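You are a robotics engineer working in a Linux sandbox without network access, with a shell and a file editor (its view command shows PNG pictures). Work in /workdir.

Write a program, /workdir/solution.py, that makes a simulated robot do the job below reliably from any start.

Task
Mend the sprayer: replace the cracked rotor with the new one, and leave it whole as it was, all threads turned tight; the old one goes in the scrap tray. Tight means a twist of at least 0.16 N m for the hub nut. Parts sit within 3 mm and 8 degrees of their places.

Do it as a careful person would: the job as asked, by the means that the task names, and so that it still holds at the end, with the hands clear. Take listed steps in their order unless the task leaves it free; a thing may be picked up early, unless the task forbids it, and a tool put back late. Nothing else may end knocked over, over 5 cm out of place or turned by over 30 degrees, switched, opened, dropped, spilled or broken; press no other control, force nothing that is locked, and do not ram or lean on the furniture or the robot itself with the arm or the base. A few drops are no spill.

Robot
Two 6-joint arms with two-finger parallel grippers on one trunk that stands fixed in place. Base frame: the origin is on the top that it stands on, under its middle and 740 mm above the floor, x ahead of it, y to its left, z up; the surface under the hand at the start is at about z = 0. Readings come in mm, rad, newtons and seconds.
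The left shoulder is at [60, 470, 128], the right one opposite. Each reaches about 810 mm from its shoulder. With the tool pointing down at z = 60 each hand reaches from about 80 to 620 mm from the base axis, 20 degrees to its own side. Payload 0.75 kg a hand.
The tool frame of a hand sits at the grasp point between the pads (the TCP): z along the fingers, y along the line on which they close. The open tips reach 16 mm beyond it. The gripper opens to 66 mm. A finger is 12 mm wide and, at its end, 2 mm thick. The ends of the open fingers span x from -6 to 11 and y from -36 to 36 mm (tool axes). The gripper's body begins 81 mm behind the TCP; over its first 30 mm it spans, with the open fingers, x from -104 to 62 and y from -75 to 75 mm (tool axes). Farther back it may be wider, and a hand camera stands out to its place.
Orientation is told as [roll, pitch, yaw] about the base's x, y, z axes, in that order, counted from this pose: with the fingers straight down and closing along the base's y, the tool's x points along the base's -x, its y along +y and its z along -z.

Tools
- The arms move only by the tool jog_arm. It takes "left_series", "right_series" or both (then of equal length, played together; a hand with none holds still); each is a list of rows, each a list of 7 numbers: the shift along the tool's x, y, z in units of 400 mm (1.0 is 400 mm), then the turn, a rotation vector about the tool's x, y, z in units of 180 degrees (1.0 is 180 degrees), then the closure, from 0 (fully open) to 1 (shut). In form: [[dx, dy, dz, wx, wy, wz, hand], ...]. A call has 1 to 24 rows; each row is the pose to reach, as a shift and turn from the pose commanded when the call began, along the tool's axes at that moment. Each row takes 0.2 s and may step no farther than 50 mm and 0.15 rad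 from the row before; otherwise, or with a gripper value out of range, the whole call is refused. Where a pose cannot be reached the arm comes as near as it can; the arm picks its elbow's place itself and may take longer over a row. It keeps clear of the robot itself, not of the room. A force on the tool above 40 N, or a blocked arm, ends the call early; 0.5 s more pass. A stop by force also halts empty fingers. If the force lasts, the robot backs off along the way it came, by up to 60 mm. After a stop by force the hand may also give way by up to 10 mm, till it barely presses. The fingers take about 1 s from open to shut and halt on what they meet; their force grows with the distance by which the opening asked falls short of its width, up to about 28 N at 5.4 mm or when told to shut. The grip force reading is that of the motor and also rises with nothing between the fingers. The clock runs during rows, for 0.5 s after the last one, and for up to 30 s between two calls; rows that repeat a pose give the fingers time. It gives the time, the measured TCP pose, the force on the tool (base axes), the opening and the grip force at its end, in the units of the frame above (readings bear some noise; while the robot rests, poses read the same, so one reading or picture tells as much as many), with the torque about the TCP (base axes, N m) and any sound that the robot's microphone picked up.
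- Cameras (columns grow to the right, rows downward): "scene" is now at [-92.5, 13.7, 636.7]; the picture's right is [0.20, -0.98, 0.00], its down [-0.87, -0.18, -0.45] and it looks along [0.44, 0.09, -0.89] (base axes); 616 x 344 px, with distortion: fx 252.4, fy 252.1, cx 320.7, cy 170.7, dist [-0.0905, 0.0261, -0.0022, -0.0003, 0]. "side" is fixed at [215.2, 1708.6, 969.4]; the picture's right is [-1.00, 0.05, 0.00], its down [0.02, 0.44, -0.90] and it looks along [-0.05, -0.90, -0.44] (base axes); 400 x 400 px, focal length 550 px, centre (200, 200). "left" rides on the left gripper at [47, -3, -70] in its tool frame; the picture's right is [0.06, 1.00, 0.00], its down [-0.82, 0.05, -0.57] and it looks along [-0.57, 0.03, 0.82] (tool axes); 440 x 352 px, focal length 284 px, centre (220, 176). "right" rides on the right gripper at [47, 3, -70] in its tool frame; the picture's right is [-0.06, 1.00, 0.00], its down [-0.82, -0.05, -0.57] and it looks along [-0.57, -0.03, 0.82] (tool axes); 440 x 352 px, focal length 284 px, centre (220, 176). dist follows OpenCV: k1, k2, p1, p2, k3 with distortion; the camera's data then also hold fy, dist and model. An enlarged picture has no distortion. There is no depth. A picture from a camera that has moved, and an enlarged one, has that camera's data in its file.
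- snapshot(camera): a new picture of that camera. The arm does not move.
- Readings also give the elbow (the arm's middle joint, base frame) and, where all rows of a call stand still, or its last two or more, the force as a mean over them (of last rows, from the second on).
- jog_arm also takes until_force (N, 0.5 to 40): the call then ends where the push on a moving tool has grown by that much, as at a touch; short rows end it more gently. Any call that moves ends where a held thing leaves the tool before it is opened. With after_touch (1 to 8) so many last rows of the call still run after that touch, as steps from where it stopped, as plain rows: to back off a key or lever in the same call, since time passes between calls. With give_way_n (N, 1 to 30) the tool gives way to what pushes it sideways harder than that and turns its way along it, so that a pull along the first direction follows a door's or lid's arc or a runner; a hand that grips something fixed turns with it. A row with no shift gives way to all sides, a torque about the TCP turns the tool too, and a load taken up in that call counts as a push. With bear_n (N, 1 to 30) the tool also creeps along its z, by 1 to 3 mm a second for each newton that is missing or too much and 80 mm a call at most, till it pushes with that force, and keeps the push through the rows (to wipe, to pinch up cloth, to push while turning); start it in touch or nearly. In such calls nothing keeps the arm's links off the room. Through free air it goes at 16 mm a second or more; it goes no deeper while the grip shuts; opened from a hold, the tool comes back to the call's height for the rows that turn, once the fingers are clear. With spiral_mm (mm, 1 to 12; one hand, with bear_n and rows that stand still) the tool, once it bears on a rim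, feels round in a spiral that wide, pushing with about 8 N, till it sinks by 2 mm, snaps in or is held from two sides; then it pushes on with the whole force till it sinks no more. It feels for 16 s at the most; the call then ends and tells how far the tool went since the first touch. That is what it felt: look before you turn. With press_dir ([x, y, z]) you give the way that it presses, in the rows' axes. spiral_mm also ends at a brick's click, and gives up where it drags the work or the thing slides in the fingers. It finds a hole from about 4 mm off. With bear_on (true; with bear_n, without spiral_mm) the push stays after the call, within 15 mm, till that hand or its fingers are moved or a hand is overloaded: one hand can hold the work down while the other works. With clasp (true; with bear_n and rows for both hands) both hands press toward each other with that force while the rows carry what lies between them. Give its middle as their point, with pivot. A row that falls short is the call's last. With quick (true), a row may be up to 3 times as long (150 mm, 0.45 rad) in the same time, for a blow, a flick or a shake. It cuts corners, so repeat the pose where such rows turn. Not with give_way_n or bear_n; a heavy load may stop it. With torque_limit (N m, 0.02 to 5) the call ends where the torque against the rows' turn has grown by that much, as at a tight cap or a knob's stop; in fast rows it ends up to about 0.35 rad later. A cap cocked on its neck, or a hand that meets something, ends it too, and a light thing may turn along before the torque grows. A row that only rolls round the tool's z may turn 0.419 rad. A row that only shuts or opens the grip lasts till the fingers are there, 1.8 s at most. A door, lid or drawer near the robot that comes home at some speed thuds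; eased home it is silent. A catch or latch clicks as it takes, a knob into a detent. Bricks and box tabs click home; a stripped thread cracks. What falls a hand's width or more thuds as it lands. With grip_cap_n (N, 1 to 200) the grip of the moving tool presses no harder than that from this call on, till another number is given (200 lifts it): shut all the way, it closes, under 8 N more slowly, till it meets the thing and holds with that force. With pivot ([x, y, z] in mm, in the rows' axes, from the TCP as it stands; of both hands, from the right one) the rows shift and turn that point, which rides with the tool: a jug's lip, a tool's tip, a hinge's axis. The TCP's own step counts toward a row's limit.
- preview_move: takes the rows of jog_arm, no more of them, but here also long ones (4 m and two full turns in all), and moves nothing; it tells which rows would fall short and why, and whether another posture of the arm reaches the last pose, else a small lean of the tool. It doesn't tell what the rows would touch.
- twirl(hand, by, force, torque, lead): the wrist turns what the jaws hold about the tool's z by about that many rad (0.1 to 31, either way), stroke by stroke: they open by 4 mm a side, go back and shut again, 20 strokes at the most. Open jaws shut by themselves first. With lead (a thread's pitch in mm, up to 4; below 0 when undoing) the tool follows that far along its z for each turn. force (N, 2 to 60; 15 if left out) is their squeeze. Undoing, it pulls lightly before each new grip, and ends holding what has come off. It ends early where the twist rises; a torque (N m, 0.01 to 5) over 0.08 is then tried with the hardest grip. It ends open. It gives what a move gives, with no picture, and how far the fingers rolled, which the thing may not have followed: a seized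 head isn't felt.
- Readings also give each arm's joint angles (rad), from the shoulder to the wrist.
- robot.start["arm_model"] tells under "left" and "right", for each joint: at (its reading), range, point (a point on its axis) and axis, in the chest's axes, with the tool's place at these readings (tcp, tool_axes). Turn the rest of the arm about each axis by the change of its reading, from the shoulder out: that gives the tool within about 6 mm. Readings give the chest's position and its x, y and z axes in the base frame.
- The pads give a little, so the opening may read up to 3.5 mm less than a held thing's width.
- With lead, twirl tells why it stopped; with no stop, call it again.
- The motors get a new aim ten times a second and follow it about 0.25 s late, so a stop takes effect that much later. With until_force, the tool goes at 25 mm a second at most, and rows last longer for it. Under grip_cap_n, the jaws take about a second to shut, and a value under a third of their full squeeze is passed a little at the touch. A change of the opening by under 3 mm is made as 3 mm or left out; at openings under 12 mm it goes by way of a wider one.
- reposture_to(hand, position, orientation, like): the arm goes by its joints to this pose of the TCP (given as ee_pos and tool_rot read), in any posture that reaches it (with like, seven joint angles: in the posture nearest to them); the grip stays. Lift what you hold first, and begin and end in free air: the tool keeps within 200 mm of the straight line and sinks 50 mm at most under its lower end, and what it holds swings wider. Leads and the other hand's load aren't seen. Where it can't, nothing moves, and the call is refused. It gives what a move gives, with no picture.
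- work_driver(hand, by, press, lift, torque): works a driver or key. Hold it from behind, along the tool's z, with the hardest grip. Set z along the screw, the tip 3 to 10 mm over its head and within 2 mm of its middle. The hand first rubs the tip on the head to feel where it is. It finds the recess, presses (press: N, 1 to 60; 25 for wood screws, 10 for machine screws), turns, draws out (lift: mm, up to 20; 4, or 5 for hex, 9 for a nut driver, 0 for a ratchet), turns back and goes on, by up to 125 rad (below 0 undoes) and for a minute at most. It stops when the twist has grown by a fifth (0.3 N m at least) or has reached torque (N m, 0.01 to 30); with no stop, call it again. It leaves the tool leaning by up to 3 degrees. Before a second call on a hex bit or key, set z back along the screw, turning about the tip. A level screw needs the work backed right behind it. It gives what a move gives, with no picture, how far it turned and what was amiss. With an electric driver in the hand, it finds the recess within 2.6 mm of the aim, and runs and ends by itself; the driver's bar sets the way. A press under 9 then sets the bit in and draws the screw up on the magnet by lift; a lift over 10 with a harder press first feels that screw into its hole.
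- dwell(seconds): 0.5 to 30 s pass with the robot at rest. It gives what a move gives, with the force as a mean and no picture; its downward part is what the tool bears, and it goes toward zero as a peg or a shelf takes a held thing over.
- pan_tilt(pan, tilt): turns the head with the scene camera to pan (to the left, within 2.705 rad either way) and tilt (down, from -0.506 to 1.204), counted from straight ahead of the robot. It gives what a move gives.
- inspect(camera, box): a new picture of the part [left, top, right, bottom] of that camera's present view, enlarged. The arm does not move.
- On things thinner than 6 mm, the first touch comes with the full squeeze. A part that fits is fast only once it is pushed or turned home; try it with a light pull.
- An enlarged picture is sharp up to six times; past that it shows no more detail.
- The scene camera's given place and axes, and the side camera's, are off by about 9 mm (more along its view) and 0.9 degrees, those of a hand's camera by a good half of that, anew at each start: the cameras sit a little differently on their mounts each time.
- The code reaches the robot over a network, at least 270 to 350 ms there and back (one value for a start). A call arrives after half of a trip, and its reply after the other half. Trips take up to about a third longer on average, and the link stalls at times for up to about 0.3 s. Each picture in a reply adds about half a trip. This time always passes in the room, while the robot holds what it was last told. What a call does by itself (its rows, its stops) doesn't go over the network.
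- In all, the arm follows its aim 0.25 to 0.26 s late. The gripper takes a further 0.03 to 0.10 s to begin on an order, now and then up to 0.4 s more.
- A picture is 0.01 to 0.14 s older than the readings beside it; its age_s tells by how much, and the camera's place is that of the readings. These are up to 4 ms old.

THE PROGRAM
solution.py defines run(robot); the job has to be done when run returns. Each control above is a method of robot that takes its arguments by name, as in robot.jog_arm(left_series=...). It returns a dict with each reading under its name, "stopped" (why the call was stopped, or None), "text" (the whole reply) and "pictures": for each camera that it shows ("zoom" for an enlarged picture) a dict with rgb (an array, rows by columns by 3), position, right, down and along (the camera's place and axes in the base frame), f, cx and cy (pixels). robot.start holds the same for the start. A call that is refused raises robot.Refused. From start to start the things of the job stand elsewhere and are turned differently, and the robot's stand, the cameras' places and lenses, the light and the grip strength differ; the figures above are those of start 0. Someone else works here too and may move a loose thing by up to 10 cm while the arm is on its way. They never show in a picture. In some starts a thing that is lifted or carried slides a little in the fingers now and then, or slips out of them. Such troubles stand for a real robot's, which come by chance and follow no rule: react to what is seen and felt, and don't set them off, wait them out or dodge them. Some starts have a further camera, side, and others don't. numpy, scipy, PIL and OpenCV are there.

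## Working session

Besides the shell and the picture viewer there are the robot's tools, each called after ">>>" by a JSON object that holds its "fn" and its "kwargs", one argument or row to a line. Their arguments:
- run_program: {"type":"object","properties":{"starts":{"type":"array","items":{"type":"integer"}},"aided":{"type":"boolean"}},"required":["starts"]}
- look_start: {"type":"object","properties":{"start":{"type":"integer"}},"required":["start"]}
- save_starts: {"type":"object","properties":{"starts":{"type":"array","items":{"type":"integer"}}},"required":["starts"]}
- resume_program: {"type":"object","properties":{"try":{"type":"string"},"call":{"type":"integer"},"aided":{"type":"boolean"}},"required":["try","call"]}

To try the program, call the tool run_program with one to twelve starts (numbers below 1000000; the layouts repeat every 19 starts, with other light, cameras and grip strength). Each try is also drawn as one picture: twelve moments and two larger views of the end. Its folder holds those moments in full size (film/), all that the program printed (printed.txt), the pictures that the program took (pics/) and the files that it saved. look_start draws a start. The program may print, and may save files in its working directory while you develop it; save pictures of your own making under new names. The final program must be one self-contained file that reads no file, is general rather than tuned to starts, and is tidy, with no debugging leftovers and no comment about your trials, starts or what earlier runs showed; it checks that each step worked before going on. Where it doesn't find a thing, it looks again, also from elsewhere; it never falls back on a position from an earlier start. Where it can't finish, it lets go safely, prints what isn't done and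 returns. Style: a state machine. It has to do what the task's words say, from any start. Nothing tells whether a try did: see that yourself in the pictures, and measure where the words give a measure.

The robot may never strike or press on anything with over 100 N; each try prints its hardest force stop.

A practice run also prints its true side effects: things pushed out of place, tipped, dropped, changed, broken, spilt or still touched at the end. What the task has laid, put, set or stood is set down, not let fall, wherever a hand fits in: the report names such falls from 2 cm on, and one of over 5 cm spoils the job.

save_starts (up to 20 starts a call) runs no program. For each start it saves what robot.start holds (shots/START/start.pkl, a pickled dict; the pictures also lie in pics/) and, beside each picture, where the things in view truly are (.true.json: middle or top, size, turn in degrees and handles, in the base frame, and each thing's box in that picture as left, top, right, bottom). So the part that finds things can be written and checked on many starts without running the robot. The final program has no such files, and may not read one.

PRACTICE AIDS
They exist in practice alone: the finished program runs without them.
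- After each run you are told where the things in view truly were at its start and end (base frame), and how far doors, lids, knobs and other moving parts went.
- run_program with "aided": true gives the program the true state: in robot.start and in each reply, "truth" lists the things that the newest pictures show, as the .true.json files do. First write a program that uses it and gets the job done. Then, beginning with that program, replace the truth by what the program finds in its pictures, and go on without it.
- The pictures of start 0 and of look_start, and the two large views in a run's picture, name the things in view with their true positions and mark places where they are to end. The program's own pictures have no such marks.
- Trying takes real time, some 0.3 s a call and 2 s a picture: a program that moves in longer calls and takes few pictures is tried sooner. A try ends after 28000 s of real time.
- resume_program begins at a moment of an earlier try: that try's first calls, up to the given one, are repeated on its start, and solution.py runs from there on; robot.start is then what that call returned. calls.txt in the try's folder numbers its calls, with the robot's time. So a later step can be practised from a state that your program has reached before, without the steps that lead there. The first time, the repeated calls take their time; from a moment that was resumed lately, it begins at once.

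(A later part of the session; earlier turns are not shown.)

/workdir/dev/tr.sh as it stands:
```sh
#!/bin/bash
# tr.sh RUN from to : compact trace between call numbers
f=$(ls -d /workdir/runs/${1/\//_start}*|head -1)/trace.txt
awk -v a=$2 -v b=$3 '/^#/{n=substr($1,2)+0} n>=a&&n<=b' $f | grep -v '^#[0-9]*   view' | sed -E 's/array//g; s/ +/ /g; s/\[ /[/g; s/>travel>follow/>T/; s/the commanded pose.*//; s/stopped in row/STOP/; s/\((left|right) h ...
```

>>> {"fn": "run_program", "kwargs": {
  "starts": [101,102,103,104,105,106,107,108,109,110,111,112],
  "aided": true
}}

```text
start 101: the program ran to its end; ended at 636 s after 355 calls; force stops 0; side effects: none; picture: runs/025_start101/film.png
truly, at the start (base frame, mm): new rotor middle [264.0, 307.0, 11.0], turned -119.0 degrees; thrust ring middle [298.0, 50.0, 103.0], turned -90.0 degrees; hub nut middle [298.0, 50.0, 123.0], turned -90.0 degrees; cracked rotor middle [298.0, 50.0, 86.0], turned -90.0 degrees; wash scrap tray top [329.0, -302.0, 4.0], turned 8.0 degrees; leaflet middle [520.0, 156.0, 133.0], turned -81.0 degrees; scrap tray middle [329.0, -302.0, 18.0], turned 8.0 degrees; long chime bar middle [8.0, -90.0, 3.0], turned -95.0 degrees
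truly, at the end (base frame, mm): new rotor middle [297.0, 50.0, 86.0], turned -90.0 degrees; thrust ring middle [297.0, 50.0, 103.0], turned -91.0 degrees; hub nut middle [298.0, 50.0, 123.0], turned -57.0 degrees; cracked rotor middle [321.0, -306.0, 15.0], turned -173.0 degrees; wash scrap tray top [329.0, -302.0, 4.0], turned 8.0 degrees; scrap tray middle [329.0, -302.0, 18.0], turned 8.0 degrees; leaflet middle [520.0, 156.0, 133.0], turned -81.0 degrees
The hub nut is on its seat, tightened to a reading of 0.49 N m.
The sprayer is mended.

start 102: the program ran to its end; ended at 644 s after 383 calls; force stops 0; side effects: none; picture: runs/025_start102/film.png
truly, at the start (base frame, mm): new rotor middle [180.0, 338.0, 11.0], turned -174.0 degrees; thrust ring middle [248.0, 50.0, 103.0], turned -90.0 degrees; hub nut middle [248.0, 50.0, 123.0], turned -90.0 degrees; cracked rotor middle [248.0, 50.0, 86.0], turned -90.0 degrees; wash scrap tray top [187.0, -236.0, 4.0], turned -5.0 degrees; leaflet middle [563.0, 66.0, 133.0], turned -88.0 degrees; scrap tray middle [187.0, -236.0, 18.0], turned -5.0 degrees
truly, at the end (base frame, mm): new rotor middle [249.0, 49.0, 86.0], turned -90.0 degrees; thrust ring middle [248.0, 50.0, 103.0], turned -90.0 degrees; hub nut middle [248.0, 50.0, 123.0], turned 124.0 degrees; cracked rotor middle [189.0, -240.0, 15.0], turned -4.0 degrees; wash scrap tray top [185.0, -232.0, 4.0], turned -5.0 degrees; scrap tray middle [185.0, -232.0, 18.0], turned -5.0 degrees
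The hub nut is on its seat, tightened to a reading of 0.43 N m.
The sprayer is mended.

start 103: the program ran to its end; ended at 637 s after 371 calls; force stops 0; side effects: none; picture: runs/025_start103/film.png
truly, at the start (base frame, mm): new rotor middle [253.0, 338.0, 11.0], turned -107.0 degrees; thrust ring middle [398.0, 50.0, 103.0], turned -90.0 degrees; hub nut middle [398.0, 50.0, 123.0], turned -90.0 degrees; cracked rotor middle [398.0, 50.0, 86.0], turned -90.0 degrees; wash scrap tray top [512.0, -235.0, 4.0], turned 1.0 degrees; long chime bar middle [108.0, -90.0, 3.0], turned -95.0 degrees; short chime bar middle [48.0, 130.0, 3.0], turned -79.0 degrees; scrap tray middle [512.0, -235.0, 18.0], turned 1.0 degrees; leaflet middle [658.0, 121.0, 133.0], turned -88.0 degrees
truly, at the end (base frame, mm): new rotor middle [398.0, 51.0, 86.0], turned -90.0 degrees; thrust ring middle [398.0, 50.0, 103.0], turned -90.0 degrees; hub nut middle [398.0, 50.0, 123.0], turned -55.0 degrees; cracked rotor middle [501.0, -233.0, 15.0], turned -179.0 degrees; wash scrap tray top [511.0, -235.0, 4.0], turned 1.0 degrees; short chime bar middle [48.0, 130.0, 3.0], turned -79.0 degrees; long chime bar middle [108.0, -90.0, 3.0], turned -95.0 degrees; scrap tray middle [511.0, -235.0, 18.0], turned 1.0 degrees
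The hub nut is on its seat, tightened to a reading of 0.50 N m.
The sprayer is mended.

start 104: the program ran to its end; ended at 668 s after 385 calls; force stops 0; side effects: none; picture: runs/025_start104/film.png
truly, at the start (base frame, mm): new rotor middle [389.0, 226.0, 11.0], turned 169.0 degrees; thrust ring middle [398.0, 50.0, 103.0], turned -90.0 degrees; hub nut middle [398.0, 50.0, 123.0], turned -90.0 degrees; cracked rotor middle [398.0, 50.0, 86.0], turned -90.0 degrees; scrap tray middle [469.0, -293.0, 18.0], turned 5.0 degrees; long chime bar middle [108.0, -90.0, 3.0], turned -95.0 degrees; short chime bar middle [48.0, 130.0, 3.0], turned -79.0 degrees
truly, at the end (base frame, mm): new rotor middle [398.0, 51.0, 86.0], turned 90.0 degrees; thrust ring middle [398.0, 50.0, 103.0], turned -91.0 degrees; hub nut middle [398.0, 50.0, 123.0], turned -54.0 degrees; cracked rotor middle [469.0, -292.0, 15.0], turned -175.0 degrees; wash scrap tray top [469.0, -293.0, 4.0], turned 5.0 degrees; scrap tray middle [469.0, -293.0, 18.0], turned 5.0 degrees; short chime bar middle [48.0, 130.0, 3.0], turned -79.0 degrees; long chime bar middle [108.0, -90.0, 3.0], turned -95.0 degrees
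The hub nut is on its seat, tightened to a reading of 0.44 N m.
The sprayer is mended.

start 105: the program ran to its end; ended at 721 s after 434 calls; force stops 0; side effects: none; picture: runs/025_start105/film.png
truly, at the start (base frame, mm): new rotor middle [46.0, 274.0, 11.0], turned -136.0 degrees; thrust ring middle [198.0, 0.0, 103.0], turned -90.0 degrees; hub nut middle [198.0, 0.0, 123.0], turned -90.0 degrees; cracked rotor middle [198.0, 0.0, 86.0], turned -90.0 degrees; leaflet middle [458.0, 115.0, 133.0], turned -101.0 degrees; scrap tray middle [186.0, -228.0, 18.0], turned 6.0 degrees
truly, at the end (base frame, mm): new rotor middle [197.0, -1.0, 86.0], turned -90.0 degrees; thrust ring middle [198.0, -1.0, 103.0], turned -89.0 degrees; hub nut middle [198.0, 0.0, 123.0], turned 127.0 degrees; cracked rotor middle [190.0, -228.0, 15.0], turned -174.0 degrees; wash scrap tray top [186.0, -228.0, 4.0], turned 6.0 degrees; scrap tray middle [186.0, -228.0, 18.0], turned 6.0 degrees; leaflet middle [458.0, 115.0, 133.0], turned -101.0 degrees
The hub nut is on its seat, tightened to a reading of 0.48 N m.
The sprayer is mended.

start 106: the program ran to its end; ended at 676 s after 396 calls; force stops 0; side effects: none; picture: runs/025_start106/film.png
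truly, at the start (base frame, mm): new rotor middle [203.0, 312.0, 11.0], turned 20.0 degrees; thrust ring middle [198.0, 50.0, 103.0], turned -90.0 degrees; hub nut middle [198.0, 50.0, 123.0], turned -90.0 degrees; cracked rotor middle [198.0, 50.0, 86.0], turned -90.0 degrees; leaflet middle [508.0, 55.0, 133.0], turned -92.0 degrees
truly, at the end (base frame, mm): new rotor middle [197.0, 51.0, 86.0], turned 89.0 degrees; thrust ring middle [198.0, 49.0, 103.0], turned -90.0 degrees; hub nut middle [198.0, 50.0, 123.0], turned -58.0 degrees; cracked rotor middle [51.0, -236.0, 15.0], turned -7.0 degrees; wash scrap tray top [59.0, -233.0, 4.0], turned -7.0 degrees; scrap tray middle [59.0, -233.0, 18.0], turned -7.0 degrees
The hub nut is on its seat, tightened to a reading of 0.68 N m.
The sprayer is mended.

start 107: the program ran to its end; ended at 777 s after 453 calls; force stops 0; side effects: none; picture: runs/025_start107/film.png
truly, at the start (base frame, mm): new rotor middle [236.0, 333.0, 11.0], turned -157.0 degrees; thrust ring middle [148.0, 50.0, 103.0], turned -90.0 degrees; hub nut middle [148.0, 50.0, 123.0], turned -90.0 degrees; cracked rotor middle [148.0, 50.0, 86.0], turned -90.0 degrees; wash scrap tray top [126.0, -237.0, 4.0], turned 10.0 degrees; leaflet middle [436.0, -37.0, 133.0], turned -88.0 degrees; scrap tray middle [126.0, -237.0, 18.0], turned 10.0 degrees
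truly, at the end (base frame, mm): new rotor middle [148.0, 50.0, 86.0], turned -91.0 degrees; thrust ring middle [148.0, 51.0, 103.0], turned -90.0 degrees; hub nut middle [148.0, 50.0, 123.0], turned -146.0 degrees; cracked rotor middle [126.0, -239.0, 15.0], turned -170.0 degrees; wash scrap tray top [126.0, -237.0, 4.0], turned 10.0 degrees; scrap tray middle [126.0, -237.0, 18.0], turned 10.0 degrees; leaflet middle [436.0, -37.0, 133.0], turned -88.0 degrees
unscrew_nut: the hub nut is not seen where it should be
unscrew_nut: the hub nut is not seen where it should be
scrap_old_rotor: the cracked rotor slipped out of the right hand
The hub nut is on its seat, tightened to a reading of 0.43 N m.
The sprayer is mended.

start 108: the program ran to its end; ended at 1004 s after 547 calls; force stops 0; side effects: none; picture: runs/025_start108/film.png
truly, at the start (base frame, mm): new rotor middle [241.0, 342.0, 11.0], turned -156.0 degrees; thrust ring middle [298.0, 50.0, 103.0], turned -90.0 degrees; hub nut middle [298.0, 50.0, 123.0], turned -90.0 degrees; cracked rotor middle [298.0, 50.0, 86.0], turned -90.0 degrees; leaflet middle [566.0, 73.0, 133.0], turned -102.0 degrees; scrap tray middle [199.0, -280.0, 18.0], turned -9.0 degrees; long chime bar middle [8.0, -90.0, 3.0], turned -95.0 degrees
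truly, at the end (base frame, mm): new rotor middle [241.0, 342.0, 11.0], turned -156.0 degrees; thrust ring middle [130.0, 167.0, 6.0], turned -89.0 degrees; hub nut middle [308.0, 238.0, 14.0], turned -55.0 degrees; cracked rotor middle [246.0, -54.0, 25.0], turned -47.0 degrees; wash scrap tray top [199.0, -280.0, 4.0], turned -9.0 degrees; scrap tray middle [199.0, -280.0, 18.0], turned -9.0 degrees
scrap_old_rotor: the cracked rotor slipped out of the right hand
scrap_old_rotor: the fingers do not get around the cracked rotor
scrap_old_rotor: the fingers do not get around the cracked rotor
scrap_old_rotor: the fingers do not get around the cracked rotor
scrap_old_rotor: the fingers do not get around the cracked rotor
scrap_old_rotor: the fingers do not get around the cracked rotor
Not done: put the cracked rotor in the tray, fit the new rotor, refit the thrust ring, refit and tighten the hub nut.

start 109: the program ran to its end; ended at 737 s after 443 calls; force stops 0; side effects: none; picture: runs/025_start109/film.png
truly, at the start (base frame, mm): new rotor middle [249.0, 336.0, 11.0], turned 103.0 degrees; thrust ring middle [298.0, 50.0, 103.0], turned -90.0 degrees; hub nut middle [298.0, 50.0, 123.0], turned -90.0 degrees; cracked rotor middle [298.0, 50.0, 86.0], turned -90.0 degrees; wash scrap tray top [313.0, -238.0, 4.0], turned -6.0 degrees; scrap tray middle [313.0, -238.0, 18.0], turned -6.0 degrees; leaflet middle [622.0, 38.0, 133.0], turned -89.0 degrees; long chime bar middle [8.0, -90.0, 3.0], turned -95.0 degrees
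truly, at the end (base frame, mm): new rotor middle [297.0, 51.0, 86.0], turned 90.0 degrees; thrust ring middle [297.0, 50.0, 103.0], turned -91.0 degrees; hub nut middle [298.0, 50.0, 123.0], turned -147.0 degrees; cracked rotor middle [303.0, -240.0, 15.0], turned -6.0 degrees; wash scrap tray top [313.0, -238.0, 4.0], turned -6.0 degrees; scrap tray middle [313.0, -238.0, 18.0], turned -6.0 degrees
fit_new_rotor: the new rotor slipped out of the left hand
The hub nut is on its seat, tightened to a reading of 0.47 N m.
The sprayer is mended.

start 110: the program ran to its end; ended at 612 s after 359 calls; force stops 0; side effects: none; picture: runs/025_start110/film.png
truly, at the start (base frame, mm): new rotor middle [294.0, 335.0, 11.0], turned 102.0 degrees; thrust ring middle [298.0, 50.0, 103.0], turned -90.0 degrees; hub nut middle [298.0, 50.0, 123.0], turned -90.0 degrees; cracked rotor middle [298.0, 50.0, 86.0], turned -90.0 degrees; scrap tray middle [219.0, -228.0, 18.0], turned 14.0 degrees; leaflet middle [557.0, 55.0, 133.0], turned -103.0 degrees; long chime bar middle [8.0, -90.0, 3.0], turned -95.0 degrees
truly, at the end (base frame, mm): new rotor middle [299.0, 51.0, 86.0], turned 90.0 degrees; thrust ring middle [299.0, 50.0, 103.0], turned -90.0 degrees; hub nut middle [298.0, 50.0, 123.0], turned -66.0 degrees; cracked rotor middle [220.0, -227.0, 15.0], turned -165.0 degrees; wash scrap tray top [219.0, -228.0, 4.0], turned 14.0 degrees; scrap tray middle [219.0, -228.0, 18.0], turned 14.0 degrees
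The hub nut is on its seat, tightened to a reading of 0.49 N m.
The sprayer is mended.

start 111: the program ran to its end; ended at 1571 s after 1069 calls; force stops 0; side effects: none; picture: runs/025_start111/film.png
truly, at the start (base frame, mm): new rotor middle [88.0, 242.0, 11.0], turned 25.0 degrees; thrust ring middle [198.0, 50.0, 103.0], turned -90.0 degrees; hub nut middle [198.0, 50.0, 123.0], turned -90.0 degrees; cracked rotor middle [198.0, 50.0, 86.0], turned -90.0 degrees; leaflet middle [481.0, 93.0, 133.0], turned -92.0 degrees; scrap tray middle [83.0, -260.0, 18.0], turned -20.0 degrees
truly, at the end (base frame, mm): new rotor middle [75.0, 307.0, 11.0], turned 23.0 degrees; thrust ring middle [266.0, 346.0, 6.0], turned -91.0 degrees; hub nut middle [264.0, 236.0, 14.0], turned -47.0 degrees; cracked rotor middle [81.0, -255.0, 15.0], turned -21.0 degrees; scrap tray middle [83.0, -260.0, 18.0], turned -20.0 degrees; leaflet middle [481.0, 93.0, 133.0], turned -92.0 degrees
unscrew_nut: the hub nut is not seen where it should be
fit_new_rotor: the fingers do not get around the new rotor
fit_new_rotor: the fingers do not get around the new rotor
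fit_new_rotor: the fingers do not get around the new rotor
fit_new_rotor: the fingers do not get around the new rotor
fit_new_rotor: the fingers do not get around the new rotor
fit_new_rotor: the fingers do not get around the new rotor
Not done: fit the new rotor, refit the thrust ring, refit and tighten the hub nut.

start 112: the program ran to its end; ended at 682 s after 391 calls; force stops 0; side effects: none; picture: runs/025_start112/film.png
truly, at the start (base frame, mm): new rotor middle [403.0, 285.0, 11.0], turned 160.0 degrees; thrust ring middle [398.0, 50.0, 103.0], turned -90.0 degrees; hub nut middle [398.0, 50.0, 123.0], turned -90.0 degrees; cracked rotor middle [398.0, 50.0, 86.0], turned -90.0 degrees; wash scrap tray top [360.0, -307.0, 4.0], turned 10.0 degrees; long chime bar middle [108.0, -90.0, 3.0], turned -95.0 degrees; scrap tray middle [360.0, -307.0, 18.0], turned 10.0 degrees; short chime bar middle [48.0, 130.0, 3.0], turned -79.0 degrees
truly, at the end (base frame, mm): new rotor middle [397.0, 50.0, 86.0], turned 90.0 degrees; thrust ring middle [398.0, 50.0, 103.0], turned -90.0 degrees; hub nut middle [398.0, 50.0, 123.0], turned -51.0 degrees; cracked rotor middle [365.0, -308.0, 15.0], turned -171.0 degrees; wash scrap tray top [360.0, -307.0, 4.0], turned 10.0 degrees; scrap tray middle [360.0, -307.0, 18.0], turned 10.0 degrees; short chime bar middle [48.0, 130.0, 3.0], turned -79.0 degrees; long chime bar middle [108.0, -90.0, 3.0], turned -95.0 degrees
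The hub nut is on its seat, tightened to a reading of 0.47 N m.
The sprayer is mended.
```

```bash
cd /workdir && grep -n "recover" runs/025_start108/trace.txt | head -3 | cut -c1-150; dev/tr.sh 025/108 150 230 200 | grep -v "disc v"
```

```text
234:#175 311s r recover>release>grip n2  | [268.9 -46.5 175.2] h109 t(-0.3 -4.9) f[-0.8 -1.6 -1.3] mz0.05 o66.0 q7 -0.76  
235:#176 314s r recover>find>travel>follow n12  | [269.8 -45.2 233.2] h158 t(1.0 22.5) f[2.  7.6 2.9] mz-0.04 o66.0 q7 -1.50  
393:#311 555s r recover n4 until | [251.7 -63.6 169. ] h-47 t(-1.4 16.8) f[ 0.8  0.3 -2.2] mz-0.04 o66.0 q7 1.84  
#150 268s r scrap_old_rotor>find>T n5 | [198.4 -293.8 240.4] h90 t(-0.6 22.7) f[-0.2 0. 0.7] mz0.00 o66.0 q7 -0.45 
 fit v36 scrap tray [201. -286.3 -6.8] h170 t(0.3 -0.0) edged 0.78 fill 1.00 spill 0.08 play 0.5 TRUE [199.0, -280.0, 18.0] y-9.0 t0
#152 271s r scrap_old_rotor>release>grip n2 | [198.2 -293.3 239.2] h90 t(-0.5 22.8) f[0. -0.9 0.8] mz-0.03 o66.0 q7 -0.45
 grip cracked rotor h89 tilt -0.1 crowding 0
#153 275s r scrap_old_rotor>approach>T n17 | [302.2 45.1 151.4] h89 t(0.5 -4.2) f[-2.4 -4.2 -0.5] mz-0.01 o66.0 q7 -0.36
 fit v37 cracked rotor [298.8 43.6 75.4] h-90 t(0.1 0.1) edged 0.88 fill 0.99 spill 0.00 play 0.4 TRUE [298.0, 50.0, 86.0] y-90.0 t0
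#156 280s r scrap_old_rotor>approach>toward n5 until | [298.2 45.5 112. ] h89 t(0.3 -4.7) f[5. 10.1 0.6] mz0.01 o66.0 q7 -0.37
#157 281s r scrap_old_rotor>settle>toward n1 until | [298.2 45.2 119.1] h90 t(-0.0 -5.4) f[5.2 10. 0.9] mz-0.02 o66.0 q7 -0.38
 fit v38 cracked rotor [298.7 43.6 75.3] h-90 t(-0.0 0.2) edged 0.77 fill 0.98 spill 0.00 play 0.3 TRUE [298.0, 50.0, 86.0] y-90.0 t0
#159 284s r scrap_old_rotor>approach>toward n4 until | [298.8 46. 98.5] h90 t(-0.3 -5.9) f[4.4 9.4 0. ] mz-0.02 o66.0 q7 -0.38
#160 285s r scrap_old_rotor>settle>toward n1 | [299.1 46.5 98.7] h90 t(-0.4 -5.9) f[3.5 8.9 0.1] mz0.04 o66.0 q7 -0.38
#161 286s r scrap_old_rotor>settle>toward n1 | [297.4 46. 99.1] h90 t(0.1 -5.8) f[-0.9 -1.4 -1.9] mz0.04 o66.0 q7 -0.38
#162 287s r scrap_old_rotor>settle>toward n1 | [297.7 45.8 99.4] h90 t(-0.0 -5.9) f[-0.6 -0.2 -0.8] mz0.00 o66.0 q7 -0.39
#163 288s r scrap_old_rotor>settle>toward n1 | [299.9 46.2 98.5] h90 t(-0.1 -6.2) f[3.1 6.3 1. ] mz-0.01 o66.0 q7 -0.39
#164 289s r scrap_old_rotor>settle>toward n1 | [299.9 45.9 98.4] h90 t(-0.1 -6.1) f[1.7 2.2 0.7] mz0.02 o66.0 q7 -0.39
#165 290s r scrap_old_rotor>settle>toward n1 | [299.5 45.2 96.9] h90 t(-0.0 -6.0) f[1.7 4.6 0.6] mz0.01 o66.0 q7 -0.38
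 fit v39 cracked rotor [298.8 44. 74.8] h-90 t(0.2 -0.1) edged 0.69 fill 0.97 spill 0.00 play 0.3 TRUE [298.0, 50.0, 86.0] y-90.0 t0
#167 293s r scrap_old_rotor>close_on>grip n2 | [299.3 44.8 96.7] h89 t(0.0 -5.9) f[1.9 2.3 0. ] mz-0.01 o51.0 q7 -0.38
#168 295s r scrap_old_rotor>lift>toward n4 | [299.6 43.8 117.8] h90 t(-0.0 -6.0) f[-2.8 -5.1 -3.2] mz0.02 o51.0 q7 -0.38
#169 297s r scrap_old_rotor>lift>toward n5 | [299.5 43.6 141.6] h90 t(-0.0 -6.0) f[-3.4 -8.1 -2.3] mz-0.02 o51.0 q7 -0.38
#170 298s r scrap_old_rotor>lift>toward n4 | [299.9 44.2 159. ] h89 t(0.1 -5.5) f[-3.2 -6.6 -3.5] mz0.02 o51.0 q7 -0.37
 fit v40 cracked rotor [299. 44.4 137.5] h-90 t(0.1 -0.5) edged 0.69 fill 0.97 spill 0.00 play 0.2 hold [4.4 -0.2 22.3] TRUE [298.0, 50.0, 149.0] y-90.0 t0
 fit v40 cracked rotor [299. 44.4 137.5] h-90 t(0.1 -0.5) edged 0.69 fill 0.97 spill 0.00 play 0.2 hold [4.4 -0.2 22.3] TRUE [298.0, 50.0, 149.0] y-90.0 t0
 fit v40 cracked rotor [299. 44.4 137.5] h-90 t(0.1 -0.5) edged 0.69 fill 0.97 spill 0.00 play 0.2 hold [4.4 -0.2 22.3] TRUE [298.0, 50.0, 149.0] y-90.0 t0
 fit v40 cracked rotor [299. 44.3 137.5] h-90 t(0.0 -0.5) edged 0.68 fill 0.97 spill 0.00 play 0.2 hold [4.5 -0.2 22.2] TRUE [298.0, 50.0, 149.0] y-90.0 t0
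 fit v40 cracked rotor [299. 44.4 137.5] h-90 t(0.1 -0.5) edged 0.69 fill 0.97 spill 0.00 play 0.2 hold [4.4 -0.2 22.3] TRUE [298.0, 50.0, 149.0] y-90.0 t0
#173 306s r scrap_old_rotor>take>lift n6 | [293.3 32.1 174.1] h89 t(0.7 -4.3) f[4.6 9.5 1.1] mz0.00 o51.0 q7 -0.37 
#174 309s r scrap_old_rotor>T n18 | [268.4 -46.2 175.5] h109 t(-0.1 -5.0) f[1. 1.3 0.1] mz0.04 o0.0 q7 -0.76 STOP 8 the held thing left the tool; the comma 
#175 311s r recover>release>grip n2 | [268.9 -46.5 175.2] h109 t(-0.3 -4.9) f[-0.8 -1.6 -1.3] mz0.05 o66.0 q7 -0.76 
#176 314s r recover>find>T n12 | [269.8 -45.2 233.2] h158 t(1.0 22.5) f[2. 7.6 2.9] mz-0.04 o66.0 q7 -1.50 
 fit v41 cracked rotor [258.6 -55.5 -1.8] h-54 t(0.1 -0.0) edged 0.29 fill 0.65 spill 0.45 play 0.9 TRUE [246.0, -54.0, 25.0] y-47.0 t0
 fit v41 cracked rotor [244.8 -60.3 7.3] h133 t(0.2 0.6) edged 0.86 fill 0.96 spill 0.05 play 0.8 TRUE [246.0, -54.0, 25.0] y-47.0 t0
#178 318s r scrap_old_rotor>find>T n11 | [202.6 -288.5 243.9] h91 t(-1.2 21.7) f[1.7 2.8 0.1] mz0.02 o66.0 q7 -0.47 
 fit v42 scrap tray [201. -285.8 -7. ] h170 t(0.5 0.0) edged 0.77 fill 1.00 spill 0.09 play 0.5 TRUE [199.0, -280.0, 18.0] y-9.0 t0
#180 321s r scrap_old_rotor>release>grip n2 | [202.2 -289.2 243.6] h91 t(-1.1 21.8) f[1.6 2.2 0.6] mz0.02 o66.0 q7 -0.47
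 grip cracked rotor h133 tilt -0.0 crowding 50
#181 324s r scrap_old_rotor>approach>T n10 | [242.9 -64.7 161. ] h132 t(0.4 0.3) f[-1.9 -4.2 -0.3] mz-0.02 o66.0 q7 -1.10
#182 325s r scrap_old_rotor>approach>T n3 | [244.8 -60.8 99.2] h132 t(-0.4 -0.1) f[-0.1 0.5 1.9] mz-0.04 o66.0 q7 -1.10
 fit v43 cracked rotor [246.2 -58.3 13.1] h133 t(-0.1 0.6) edged 0.80 fill 0.86 spill 0.06 play 0.3 TRUE [246.0, -54.0, 25.0] y-47.0 t0
#184 328s r scrap_old_rotor>approach>toward n7 until | [245. -58.8 76.8] h133 t(-0.3 -0.2) f[0.5 -0.2 0.9] mz0.00 o66.0 q7 -1.11 STOP 7 the force on the tool changed by as muc
#185 330s r scrap_old_rotor>settle>toward n2 until | [244.6 -59.5 76.9] h133 t(0.1 -0.0) f[-1.2 -1.6 1. ] mz0.01 o66.0 q7 -1.11 STOP 2 the force on the tool changed by as muc
#186 332s r scrap_old_rotor>settle>toward n2 until | [244.3 -60.1 76.7] h133 t(0.5 0.1) f[0. -2. -0.9] mz-0.05 o66.0 q7 -1.11 STOP 2 the force on the tool changed by as muc
#187 334s r scrap_old_rotor>settle>toward n2 until | [244.1 -60.1 76.7] h133 t(0.5 0.1) f[-1.6 -2.7 -0.4] mz0.00 o66.0 q7 -1.11 STOP 2 the force on the tool changed by as muc
#188 335s r scrap_old_rotor>settle>toward n2 until | [244.1 -60. 76.4] h133 t(-0.0 -0.0) f[-0.9 -2.1 0.3] mz0.00 o66.0 q7 -1.11 STOP 2 the force on the tool changed by as muc
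#189 337s r scrap_old_rotor>settle>toward n2 until | [244.1 -60.4 76.4] h133 t(0.0 0.1) f[-0.7 -2.5 -0.9] mz-0.02 o66.0 q7 -1.11 STOP 2 the force on the tool changed by as muc
#190 339s r scrap_old_rotor>settle>toward n2 until | [244.2 -60. 76.4] h133 t(0.0 0.1) f[-0.5 -1.4 1.6] mz-0.06 o66.0 q7 -1.11 STOP 2 the force on the tool changed by as muc
 fit v44 cracked rotor [246.3 -58.2 13.6] h133 t(-0.2 0.8) edged 0.82 fill 0.83 spill 0.08 play 0.2 TRUE [246.0, -54.0, 25.0] y-47.0 t0
#192 342s r scrap_old_rotor>approach>toward n7 until | [244. -60.7 76.3] h133 t(0.1 0.1) f[-1.3 -2.2 -0.2] mz-0.02 o66.0 q7 -1.11 STOP 3 the force on the tool changed by as muc
#193 343s r scrap_old_rotor>settle>toward n4 until | [244. -60.3 76.2] h133 t(-0.1 0.0) f[-1.1 -2. -1. ] mz0.01 o66.0 q7 -1.11 STOP 3 the force on the tool changed by as muc
#194 345s r scrap_old_rotor>settle>toward n4 until | [243.7 -60.7 76. ] h133 t(-0.3 0.0) f[-1.5 -1.4 -0.8] mz0.00 o66.0 q7 -1.11 STOP 3 the force on the tool changed by as muc
#195 347s r scrap_old_rotor>settle>toward n4 until | [243.4 -60.7 75.3] h133 t(-0.3 0.0) f[1.2 -1.1 -0.5] mz-0.04 o66.0 q7 -1.10 STOP 3 the force on the tool changed by as muc
#196 348s r scrap_old_rotor>settle>toward n4 until | [243. -61.8 75.3] h133 t(-0.0 0.1) f[-1.5 -3.9 -0.9] mz-0.04 o66.0 q7 -1.11 STOP 3 the force on the tool changed by as muc
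#197 350s r scrap_old_rotor>settle>toward n4 until | [243. -61.5 72.2] h133 t(0.4 0.0) f[-0.5 -1.6 0.1] mz0.00 o66.0 q7 -1.12 STOP 3 the force on the tool changed by as muc
#198 352s r scrap_old_rotor>settle>toward n3 until | [242.8 -61.5 72. ] h133 t(0.1 -0.0) f[-0.9 -2. -0.5] mz-0.02 o66.0 q7 -1.11 STOP 2 the force on the tool changed by as muc
 fit v45 cracked rotor [246.1 -58.1 13.7] h133 t(-0.1 0.7) edged 0.83 fill 0.83 spill 0.09 play 0.2 TRUE [246.0, -54.0, 25.0] y-47.0 t0
#200 355s r scrap_old_rotor>settle>toward n3 until | [242.7 -61.8 72. ] h133 t(0.1 -0.0) f[-0.9 -3.2 -0.3] mz-0.02 o66.0 q7 -1.11 STOP 2 the force on the tool changed by as muc
#201 356s r scrap_old_rotor>settle>toward n3 until | [242.6 -61.9 72. ] h133 t(0.3 0.1) f[-1.1 -4.4 -0.6] mz-0.01 o66.0 q7 -1.11 STOP 3 the force on the tool changed by as muc
#202 358s r scrap_old_rotor>settle>toward n3 until | [242.8 -61.1 71.9] h132 t(0.1 -0.0) f[-0.8 -2.7 0.6] mz-0.02 o66.0 q7 -1.10 STOP 2 the force on the tool changed by as muc
#203 360s r scrap_old_rotor>settle>toward n3 until | [242.7 -61.3 71.9] h133 t(-0.0 -0.0) f[-1.3 -2.1 -0.6] mz0.01 o66.0 q7 -1.10 STOP 2 the force on the tool changed by as muc
#204 362s r scrap_old_rotor>settle>toward n3 until | [242.5 -61.8 71.7] h133 t(0.1 -0.0) f[-2. -3.1 0.1] mz0.00 o66.0 q7 -1.11 STOP 2 the force on the tool changed by as muc
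#205 363s r scrap_old_rotor>settle>toward n3 until | [242.5 -61.7 71.8] h133 t(0.1 -0.0) f[-1.7 -3.4 -0.3] mz0.00 o66.0 q7 -1.11 STOP 2 the force on the tool changed by as muc
#206 366s r scrap_old_rotor>grasp>approach n7 | [242. -62.7 127.2] h133 t(1.3 0.5) f[-0.4 0.8 -2.7] mz0.00 o66.0 q7 -1.11
 grip cracked rotor h313 tilt -0.0 crowding 43
#207 367s r scrap_old_rotor>approach>T n2 | [242.4 -61.7 160.2] h133 t(1.2 0.5) f[0.6 0.7 -2.2] mz0.01 o66.0 q7 -1.11
#208 372s r scrap_old_rotor>approach>T n22 | [248.8 -60.3 163.9] h-13 t(0.9 0.0) f[0.3 1.5 -1. ] mz0.03 o66.0 q7 1.43
#209 374s r scrap_old_rotor>approach>T n5 | [248.8 -60.6 165.9] h-47 t(0.7 0.4) f[-1.3 -1.7 -1.7] mz-0.01 o66.0 q7 2.01
#210 376s r scrap_old_rotor>approach>T n3 | [251. -56.7 113.8] h-47 t(1.8 0.8) f[-0.7 0.5 1.8] mz-0.02 o66.0 q7 2.02
 fit v46 cracked rotor [247.8 -60.7 13.1] h133 t(-0.1 0.2) edged 0.95 fill 1.00 spill 0.32 play 0.3 TRUE [246.0, -54.0, 25.0] y-47.0 t0
#212 380s r scrap_old_rotor>approach>toward n9 until | [249. -61.5 76.7] h-47 t(0.4 0.2) f[-2. -3.3 -1. ] mz0.01 o66.0 q7 2.02 STOP 9 the force on the tool changed by as muc
#213 381s r scrap_old_rotor>settle>toward n2 until | [248.7 -62.1 77.3] h-47 t(-0.0 0.0) f[-0.6 -2.9 1.1] mz0.05 o66.0 q7 2.02 STOP 2 the force on the tool changed by as muc
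#214 383s r scrap_old_rotor>settle>toward n2 until | [248.8 -62.3 77.3] h-47 t(-0.0 0.0) f[-1.5 -3.5 -0.6] mz-0.04 o66.0 q7 2.02 STOP 2 the force on the tool changed by as muc
#215 385s r scrap_old_rotor>settle>toward n2 until | [249.2 -62. 77.2] h-47 t(0.2 0.1) f[-1.3 -3.6 -0.7] mz0.00 o66.0 q7 2.02 STOP 2 the force on the tool changed by as muc
#216 386s r scrap_old_rotor>settle>toward n2 until | [249.9 -61.2 76.7] h-48 t(0.2 0.1) f[-4.3 -10.4 13.9] mz-0.11 o64.3 q7 2.02
 fit v47 cracked rotor [248.3 -60.8 13. ] h133 t(-0.3 0.4) edged 0.96 fill 1.00 spill 0.33 play 0.2 TRUE [246.0, -54.0, 25.0] y-47.0 t0
#218 389s r scrap_old_rotor>approach>toward n7 until | [250. -60.2 76.3] h-47 t(1.3 0.6) f[1.8 3. 0.7] mz-0.01 o66.0 q7 2.02 STOP 3 the force on the tool changed by as muc
#219 391s r scrap_old_rotor>settle>toward n4 until | [249.6 -61.6 76.9] h-48 t(1.1 0.5) f[-1.8 -3.8 -0.2] mz-0.02 o66.0 q7 2.03 STOP 3 the force on the tool changed by as muc
#220 392s r scrap_old_rotor>settle>toward n4 until | [249.4 -62. 76.6] h-47 t(0.9 0.4) f[-1. -3.4 0.4] mz0.01 o66.0 q7 2.02 STOP 3 the force on the tool changed by as muc
#221 394s r scrap_old_rotor>settle>toward n4 until | [249.1 -62.6 76.5] h-47 t(0.4 0.2) f[-2.3 -4.3 -0.2] mz-0.02 o66.0 q7 2.02 STOP 3 the force on the tool changed by as muc
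#222 396s r scrap_old_rotor>settle>toward n4 until | [249.3 -62.3 77. ] h-47 t(0.1 0.0) f[-2.4 -3.4 -1.2] mz0.00 o66.0 q7 2.02 STOP 3 the force on the tool changed by as muc
#223 398s r scrap_old_rotor>settle>toward n4 until | [249.5 -62.2 76.7] h-47 t(0.1 0.0) f[-1.4 -3.4 -0.3] mz0.03 o66.0 q7 2.02 STOP 3 the force on the tool changed by as muc
#224 399s r scrap_old_rotor>settle>toward n4 until | [249.7 -61.8 77.7] h-47 t(-0.1 -0.0) f[-1.5 -3.7 -1.4] mz-0.04 o66.0 q7 2.02 STOP 3 the force on the tool changed by as muc
 fit v48 cracked rotor [247.9 -60.5 13.5] h133 t(-0.3 0.3) edged 0.96 fill 1.00 spill 0.33 play 0.2 TRUE [246.0, -54.0, 25.0] y-47.0 t0
#226 402s r scrap_old_rotor>settle>toward n4 until | [250.2 -61.1 76.7] h-47 t(0.3 -0.0) f[-1.1 -2.4 -1.8] mz-0.02 o66.0 q7 2.02 STOP 3 the force on the tool changed by as muc
#227 404s r scrap_old_rotor>settle>toward n4 until | [249.9 -62.2 77.2] h-47 t(0.4 0.1) f[-1.8 -5. 0.5] mz0.01 o66.0 q7 2.02 STOP 3 the force on the tool changed by as muc
#228 406s r scrap_old_rotor>settle>toward n4 until | [249.6 -62.7 77. ] h-47 t(-0.3 0.0) f[-2. -4.4 -1.3] mz-0.03 o66.0 q7 2.02 STOP 3 the force on the tool changed by as muc
#229 407s r scrap_old_rotor>settle>toward n4 until | [249.7 -62.5 77.4] h-47 t(-0.5 -0.1) f[-1.9 -4.6 -0.5] mz-0.01 o66.0 q7 2.01 STOP 3 the force on the tool changed by as muc
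#230 409s r scrap_old_rotor>settle>toward n4 until | [250.4 -62. 77.2] h-47 t(-0.1 0.0) f[-1.5 -3.6 -0.6] mz0.00 o66.0 q7 2.01 STOP 3 the force on the tool changed by as muc
```

View /workdir/runs/025_start108/film.png

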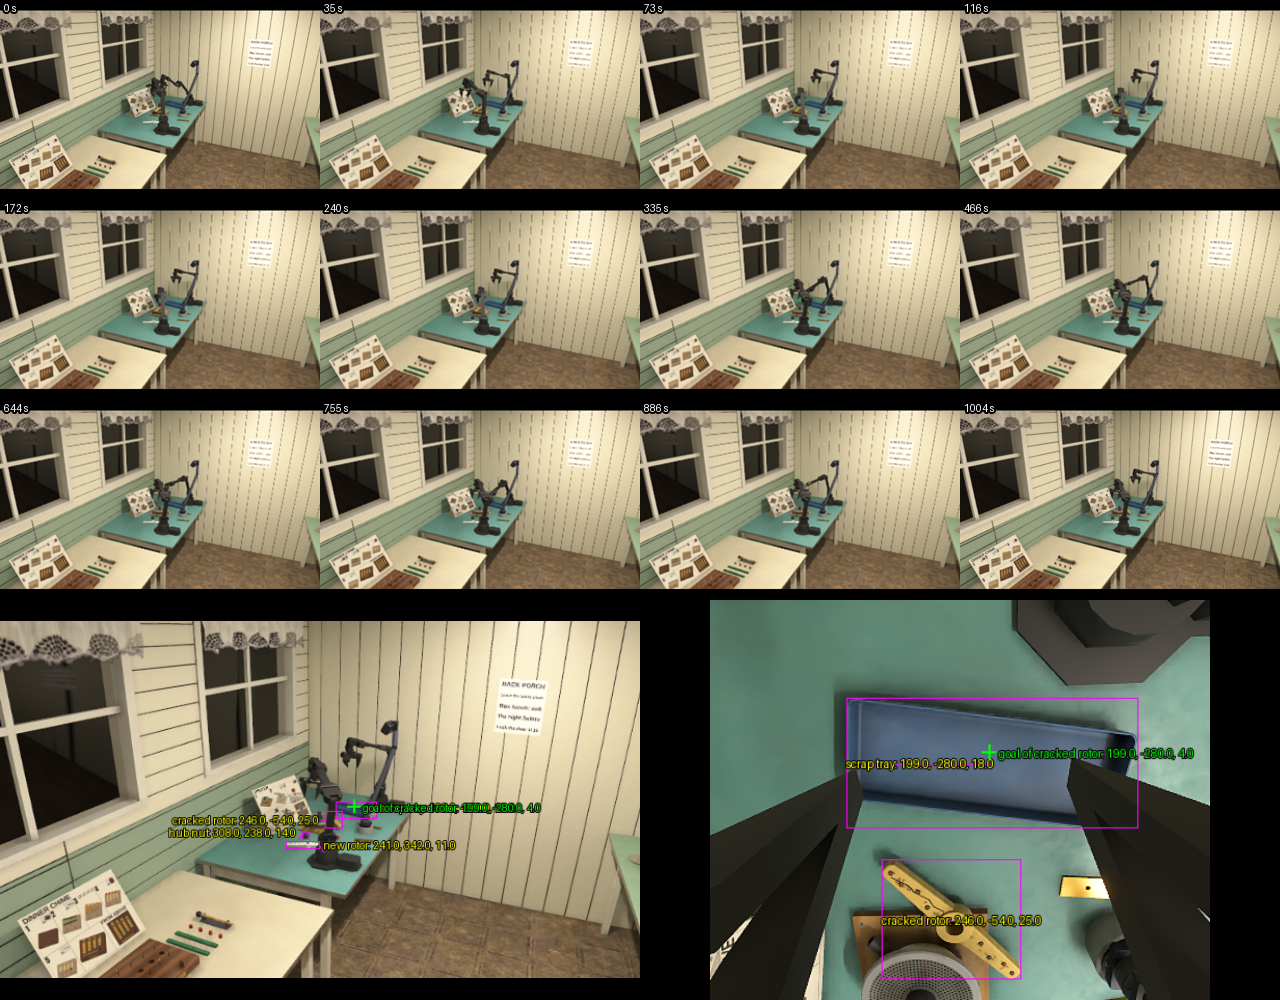

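```bash
cd /workdir && grep -n "fit_new_rotor" runs/025_start111/trace.txt | head -1 | cut -c1-100; grep "grip new\|fit v[0-9]* new" runs/025_start111/trace.txt | head -40 | cut -c1-170
```

```text
249:#183 329s r fit_new_rotor>withdraw>travel>follow n8  | [ 217.  -339.3  323.7] h90 t(0.3 17.2) f[
      fit v4 new rotor [ 88.  246.3  -6.5] h25 t(0.3 -0.1) edged 0.91 fill 0.97 spill 0.07 play 1.0  TRUE [88.0, 242.0, 11.0] y25.0 t0
      fit v48 new rotor [ 91.3 244.5   1.3] h25 t(-0.2 0.1) edged 0.99 fill 0.98 spill 0.01 play 0.6  TRUE [88.0, 242.0, 11.0] y25.0 t0
      grip new rotor h205 tilt -0.0 crowding 13
      fit v49 new rotor [ 83.1 246.9   1. ] h10 t(0.0 -0.0) edged 0.13 fill 0.03 spill 0.27 play 1.2  TRUE [75.0, 307.0, 11.0] y23.0 t0
      fit v49 new rotor [ 81.5 298.2   0.8] h23 t(-0.7 0.1) edged 0.92 fill 0.94 spill 0.16 play 0.3  TRUE [75.0, 307.0, 11.0] y23.0 t0
      grip new rotor h203 tilt 0.4 crowding 119
      fit v50 new rotor [ 79.6 309.7   2.2] h23 t(-0.3 -0.5) edged 0.96 fill 0.97 spill 0.04 play 0.3  TRUE [75.0, 307.0, 11.0] y23.0 t0
      fit v51 new rotor [ 79.7 309.5   2. ] h23 t(-0.0 -0.1) edged 0.99 fill 0.95 spill 0.00 play 0.2  TRUE [75.0, 307.0, 11.0] y23.0 t0
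      fit v52 new rotor [ 79.7 309.6   2. ] h23 t(0.0 -0.2) edged 0.99 fill 0.96 spill 0.00 play 0.2  TRUE [75.0, 307.0, 11.0] y23.0 t0
      grip new rotor h23 tilt -0.6 crowding 122
      fit v53 new rotor [ 77.7 309.4   1.2] h23 t(0.1 -0.5) edged 0.97 fill 0.94 spill 0.00 play 0.5  TRUE [75.0, 307.0, 11.0] y23.0 t0
      fit v54 new rotor [ 78.2 309.3   0.8] h23 t(-0.1 -0.6) edged 0.86 fill 0.85 spill 0.01 play 0.3  TRUE [75.0, 307.0, 11.0] y23.0 t0
      fit v55 new rotor [ 78.2 309.3   0.7] h23 t(-0.0 -0.6) edged 0.87 fill 0.86 spill 0.01 play 0.3  TRUE [75.0, 307.0, 11.0] y23.0 t0
      grip new rotor h203 tilt 0.1 crowding 191
      fit v56 new rotor [ 79.6 309.6   1.6] h23 t(-0.0 -0.2) edged 0.98 fill 0.96 spill 0.02 play 0.2  TRUE [75.0, 307.0, 11.0] y23.0 t0
      fit v57 new rotor [ 79.5 309.6   1.3] h23 t(0.1 -0.0) edged 0.98 fill 0.95 spill 0.02 play 0.2  TRUE [75.0, 307.0, 11.0] y23.0 t0
      fit v58 new rotor [ 79.5 309.5   1.3] h23 t(0.2 -0.1) edged 0.98 fill 0.96 spill 0.01 play 0.2  TRUE [75.0, 307.0, 11.0] y23.0 t0
      grip new rotor h23 tilt -0.3 crowding 170
      fit v59 new rotor [ 78.1 309.3   1. ] h23 t(0.1 -0.4) edged 0.91 fill 0.98 spill 0.01 play 0.3  TRUE [75.0, 307.0, 11.0] y23.0 t0
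      fit v60 new rotor [ 78.3 309.4   1. ] h23 t(0.0 -0.5) edged 0.92 fill 0.98 spill 0.01 play 0.2  TRUE [75.0, 307.0, 11.0] y23.0 t0
      fit v61 new rotor [ 78.1 309.1   1.1] h23 t(0.0 -0.5) edged 0.92 fill 0.98 spill 0.01 play 0.2  TRUE [75.0, 307.0, 11.0] y23.0 t0
      fit v62 new rotor [ 77.6 310.    2.5] h23 t(-0.2 0.2) edged 0.98 fill 0.98 spill 0.00 play 0.7  TRUE [75.0, 307.0, 11.0] y23.0 t0
      grip new rotor h23 tilt -0.0 crowding 205
      fit v63 new rotor [ 78.1 308.9   1.6] h23 t(0.1 -0.1) edged 0.96 fill 0.98 spill 0.00 play 0.3  TRUE [75.0, 307.0, 11.0] y23.0 t0
      fit v64 new rotor [ 78.  309.    1.4] h23 t(0.0 -0.3) edged 0.94 fill 0.98 spill 0.00 play 0.2  TRUE [75.0, 307.0, 11.0] y23.0 t0
      fit v65 new rotor [ 78.  309.    1.4] h23 t(-0.1 -0.3) edged 0.93 fill 0.98 spill 0.00 play 0.2  TRUE [75.0, 307.0, 11.0] y23.0 t0
      grip new rotor h203 tilt 0.6 crowding 105
      fit v66 new rotor [ 79.1 309.7   3.1] h23 t(0.2 -0.2) edged 0.95 fill 0.97 spill 0.00 play 0.3  TRUE [75.0, 307.0, 11.0] y23.0 t0
      fit v67 new rotor [ 79.  309.6   2.7] h23 t(0.1 -0.1) edged 0.97 fill 0.97 spill 0.00 play 0.3  TRUE [75.0, 307.0, 11.0] y23.0 t0
      fit v68 new rotor [ 79.1 309.6   2.7] h23 t(-0.0 -0.0) edged 0.96 fill 0.97 spill 0.00 play 0.3  TRUE [75.0, 307.0, 11.0] y23.0 t0
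      grip new rotor h203 tilt -0.2 crowding 214
      fit v69 new rotor [ 79.  309.1   0.8] h23 t(-0.2 0.2) edged 0.95 fill 0.95 spill 0.02 play 0.2  TRUE [75.0, 307.0, 11.0] y23.0 t0
      fit v70 new rotor [ 79.3 309.    0.9] h23 t(-0.2 0.3) edged 0.90 fill 0.89 spill 0.01 play 0.2  TRUE [75.0, 307.0, 11.0] y23.0 t0
      fit v71 new rotor [ 79.1 309.1   0.9] h23 t(-0.1 0.1) edged 0.92 fill 0.90 spill 0.01 play 0.2  TRUE [75.0, 307.0, 11.0] y23.0 t0
      grip new rotor h23 tilt -0.6 crowding 115
      fit v72 new rotor [ 77.5 309.1   1.4] h23 t(0.2 -0.5) edged 0.98 fill 0.98 spill 0.00 play 0.5  TRUE [75.0, 307.0, 11.0] y23.0 t0
      fit v73 new rotor [ 77.9 309.2   0.8] h23 t(-0.1 -0.6) edged 0.86 fill 0.85 spill 0.01 play 0.3  TRUE [75.0, 307.0, 11.0] y23.0 t0
      fit v74 new rotor [ 77.9 309.1   0.9] h23 t(-0.2 -0.6) edged 0.86 fill 0.85 spill 0.01 play 0.3  TRUE [75.0, 307.0, 11.0] y23.0 t0
      grip new rotor h23 tilt 0.3 crowding 219
      fit v75 new rotor [ 78.2 308.8   1.9] h23 t(0.1 0.0) edged 0.95 fill 0.97 spill 0.00 play 0.3  TRUE [75.0, 307.0, 11.0] y23.0 t0
```

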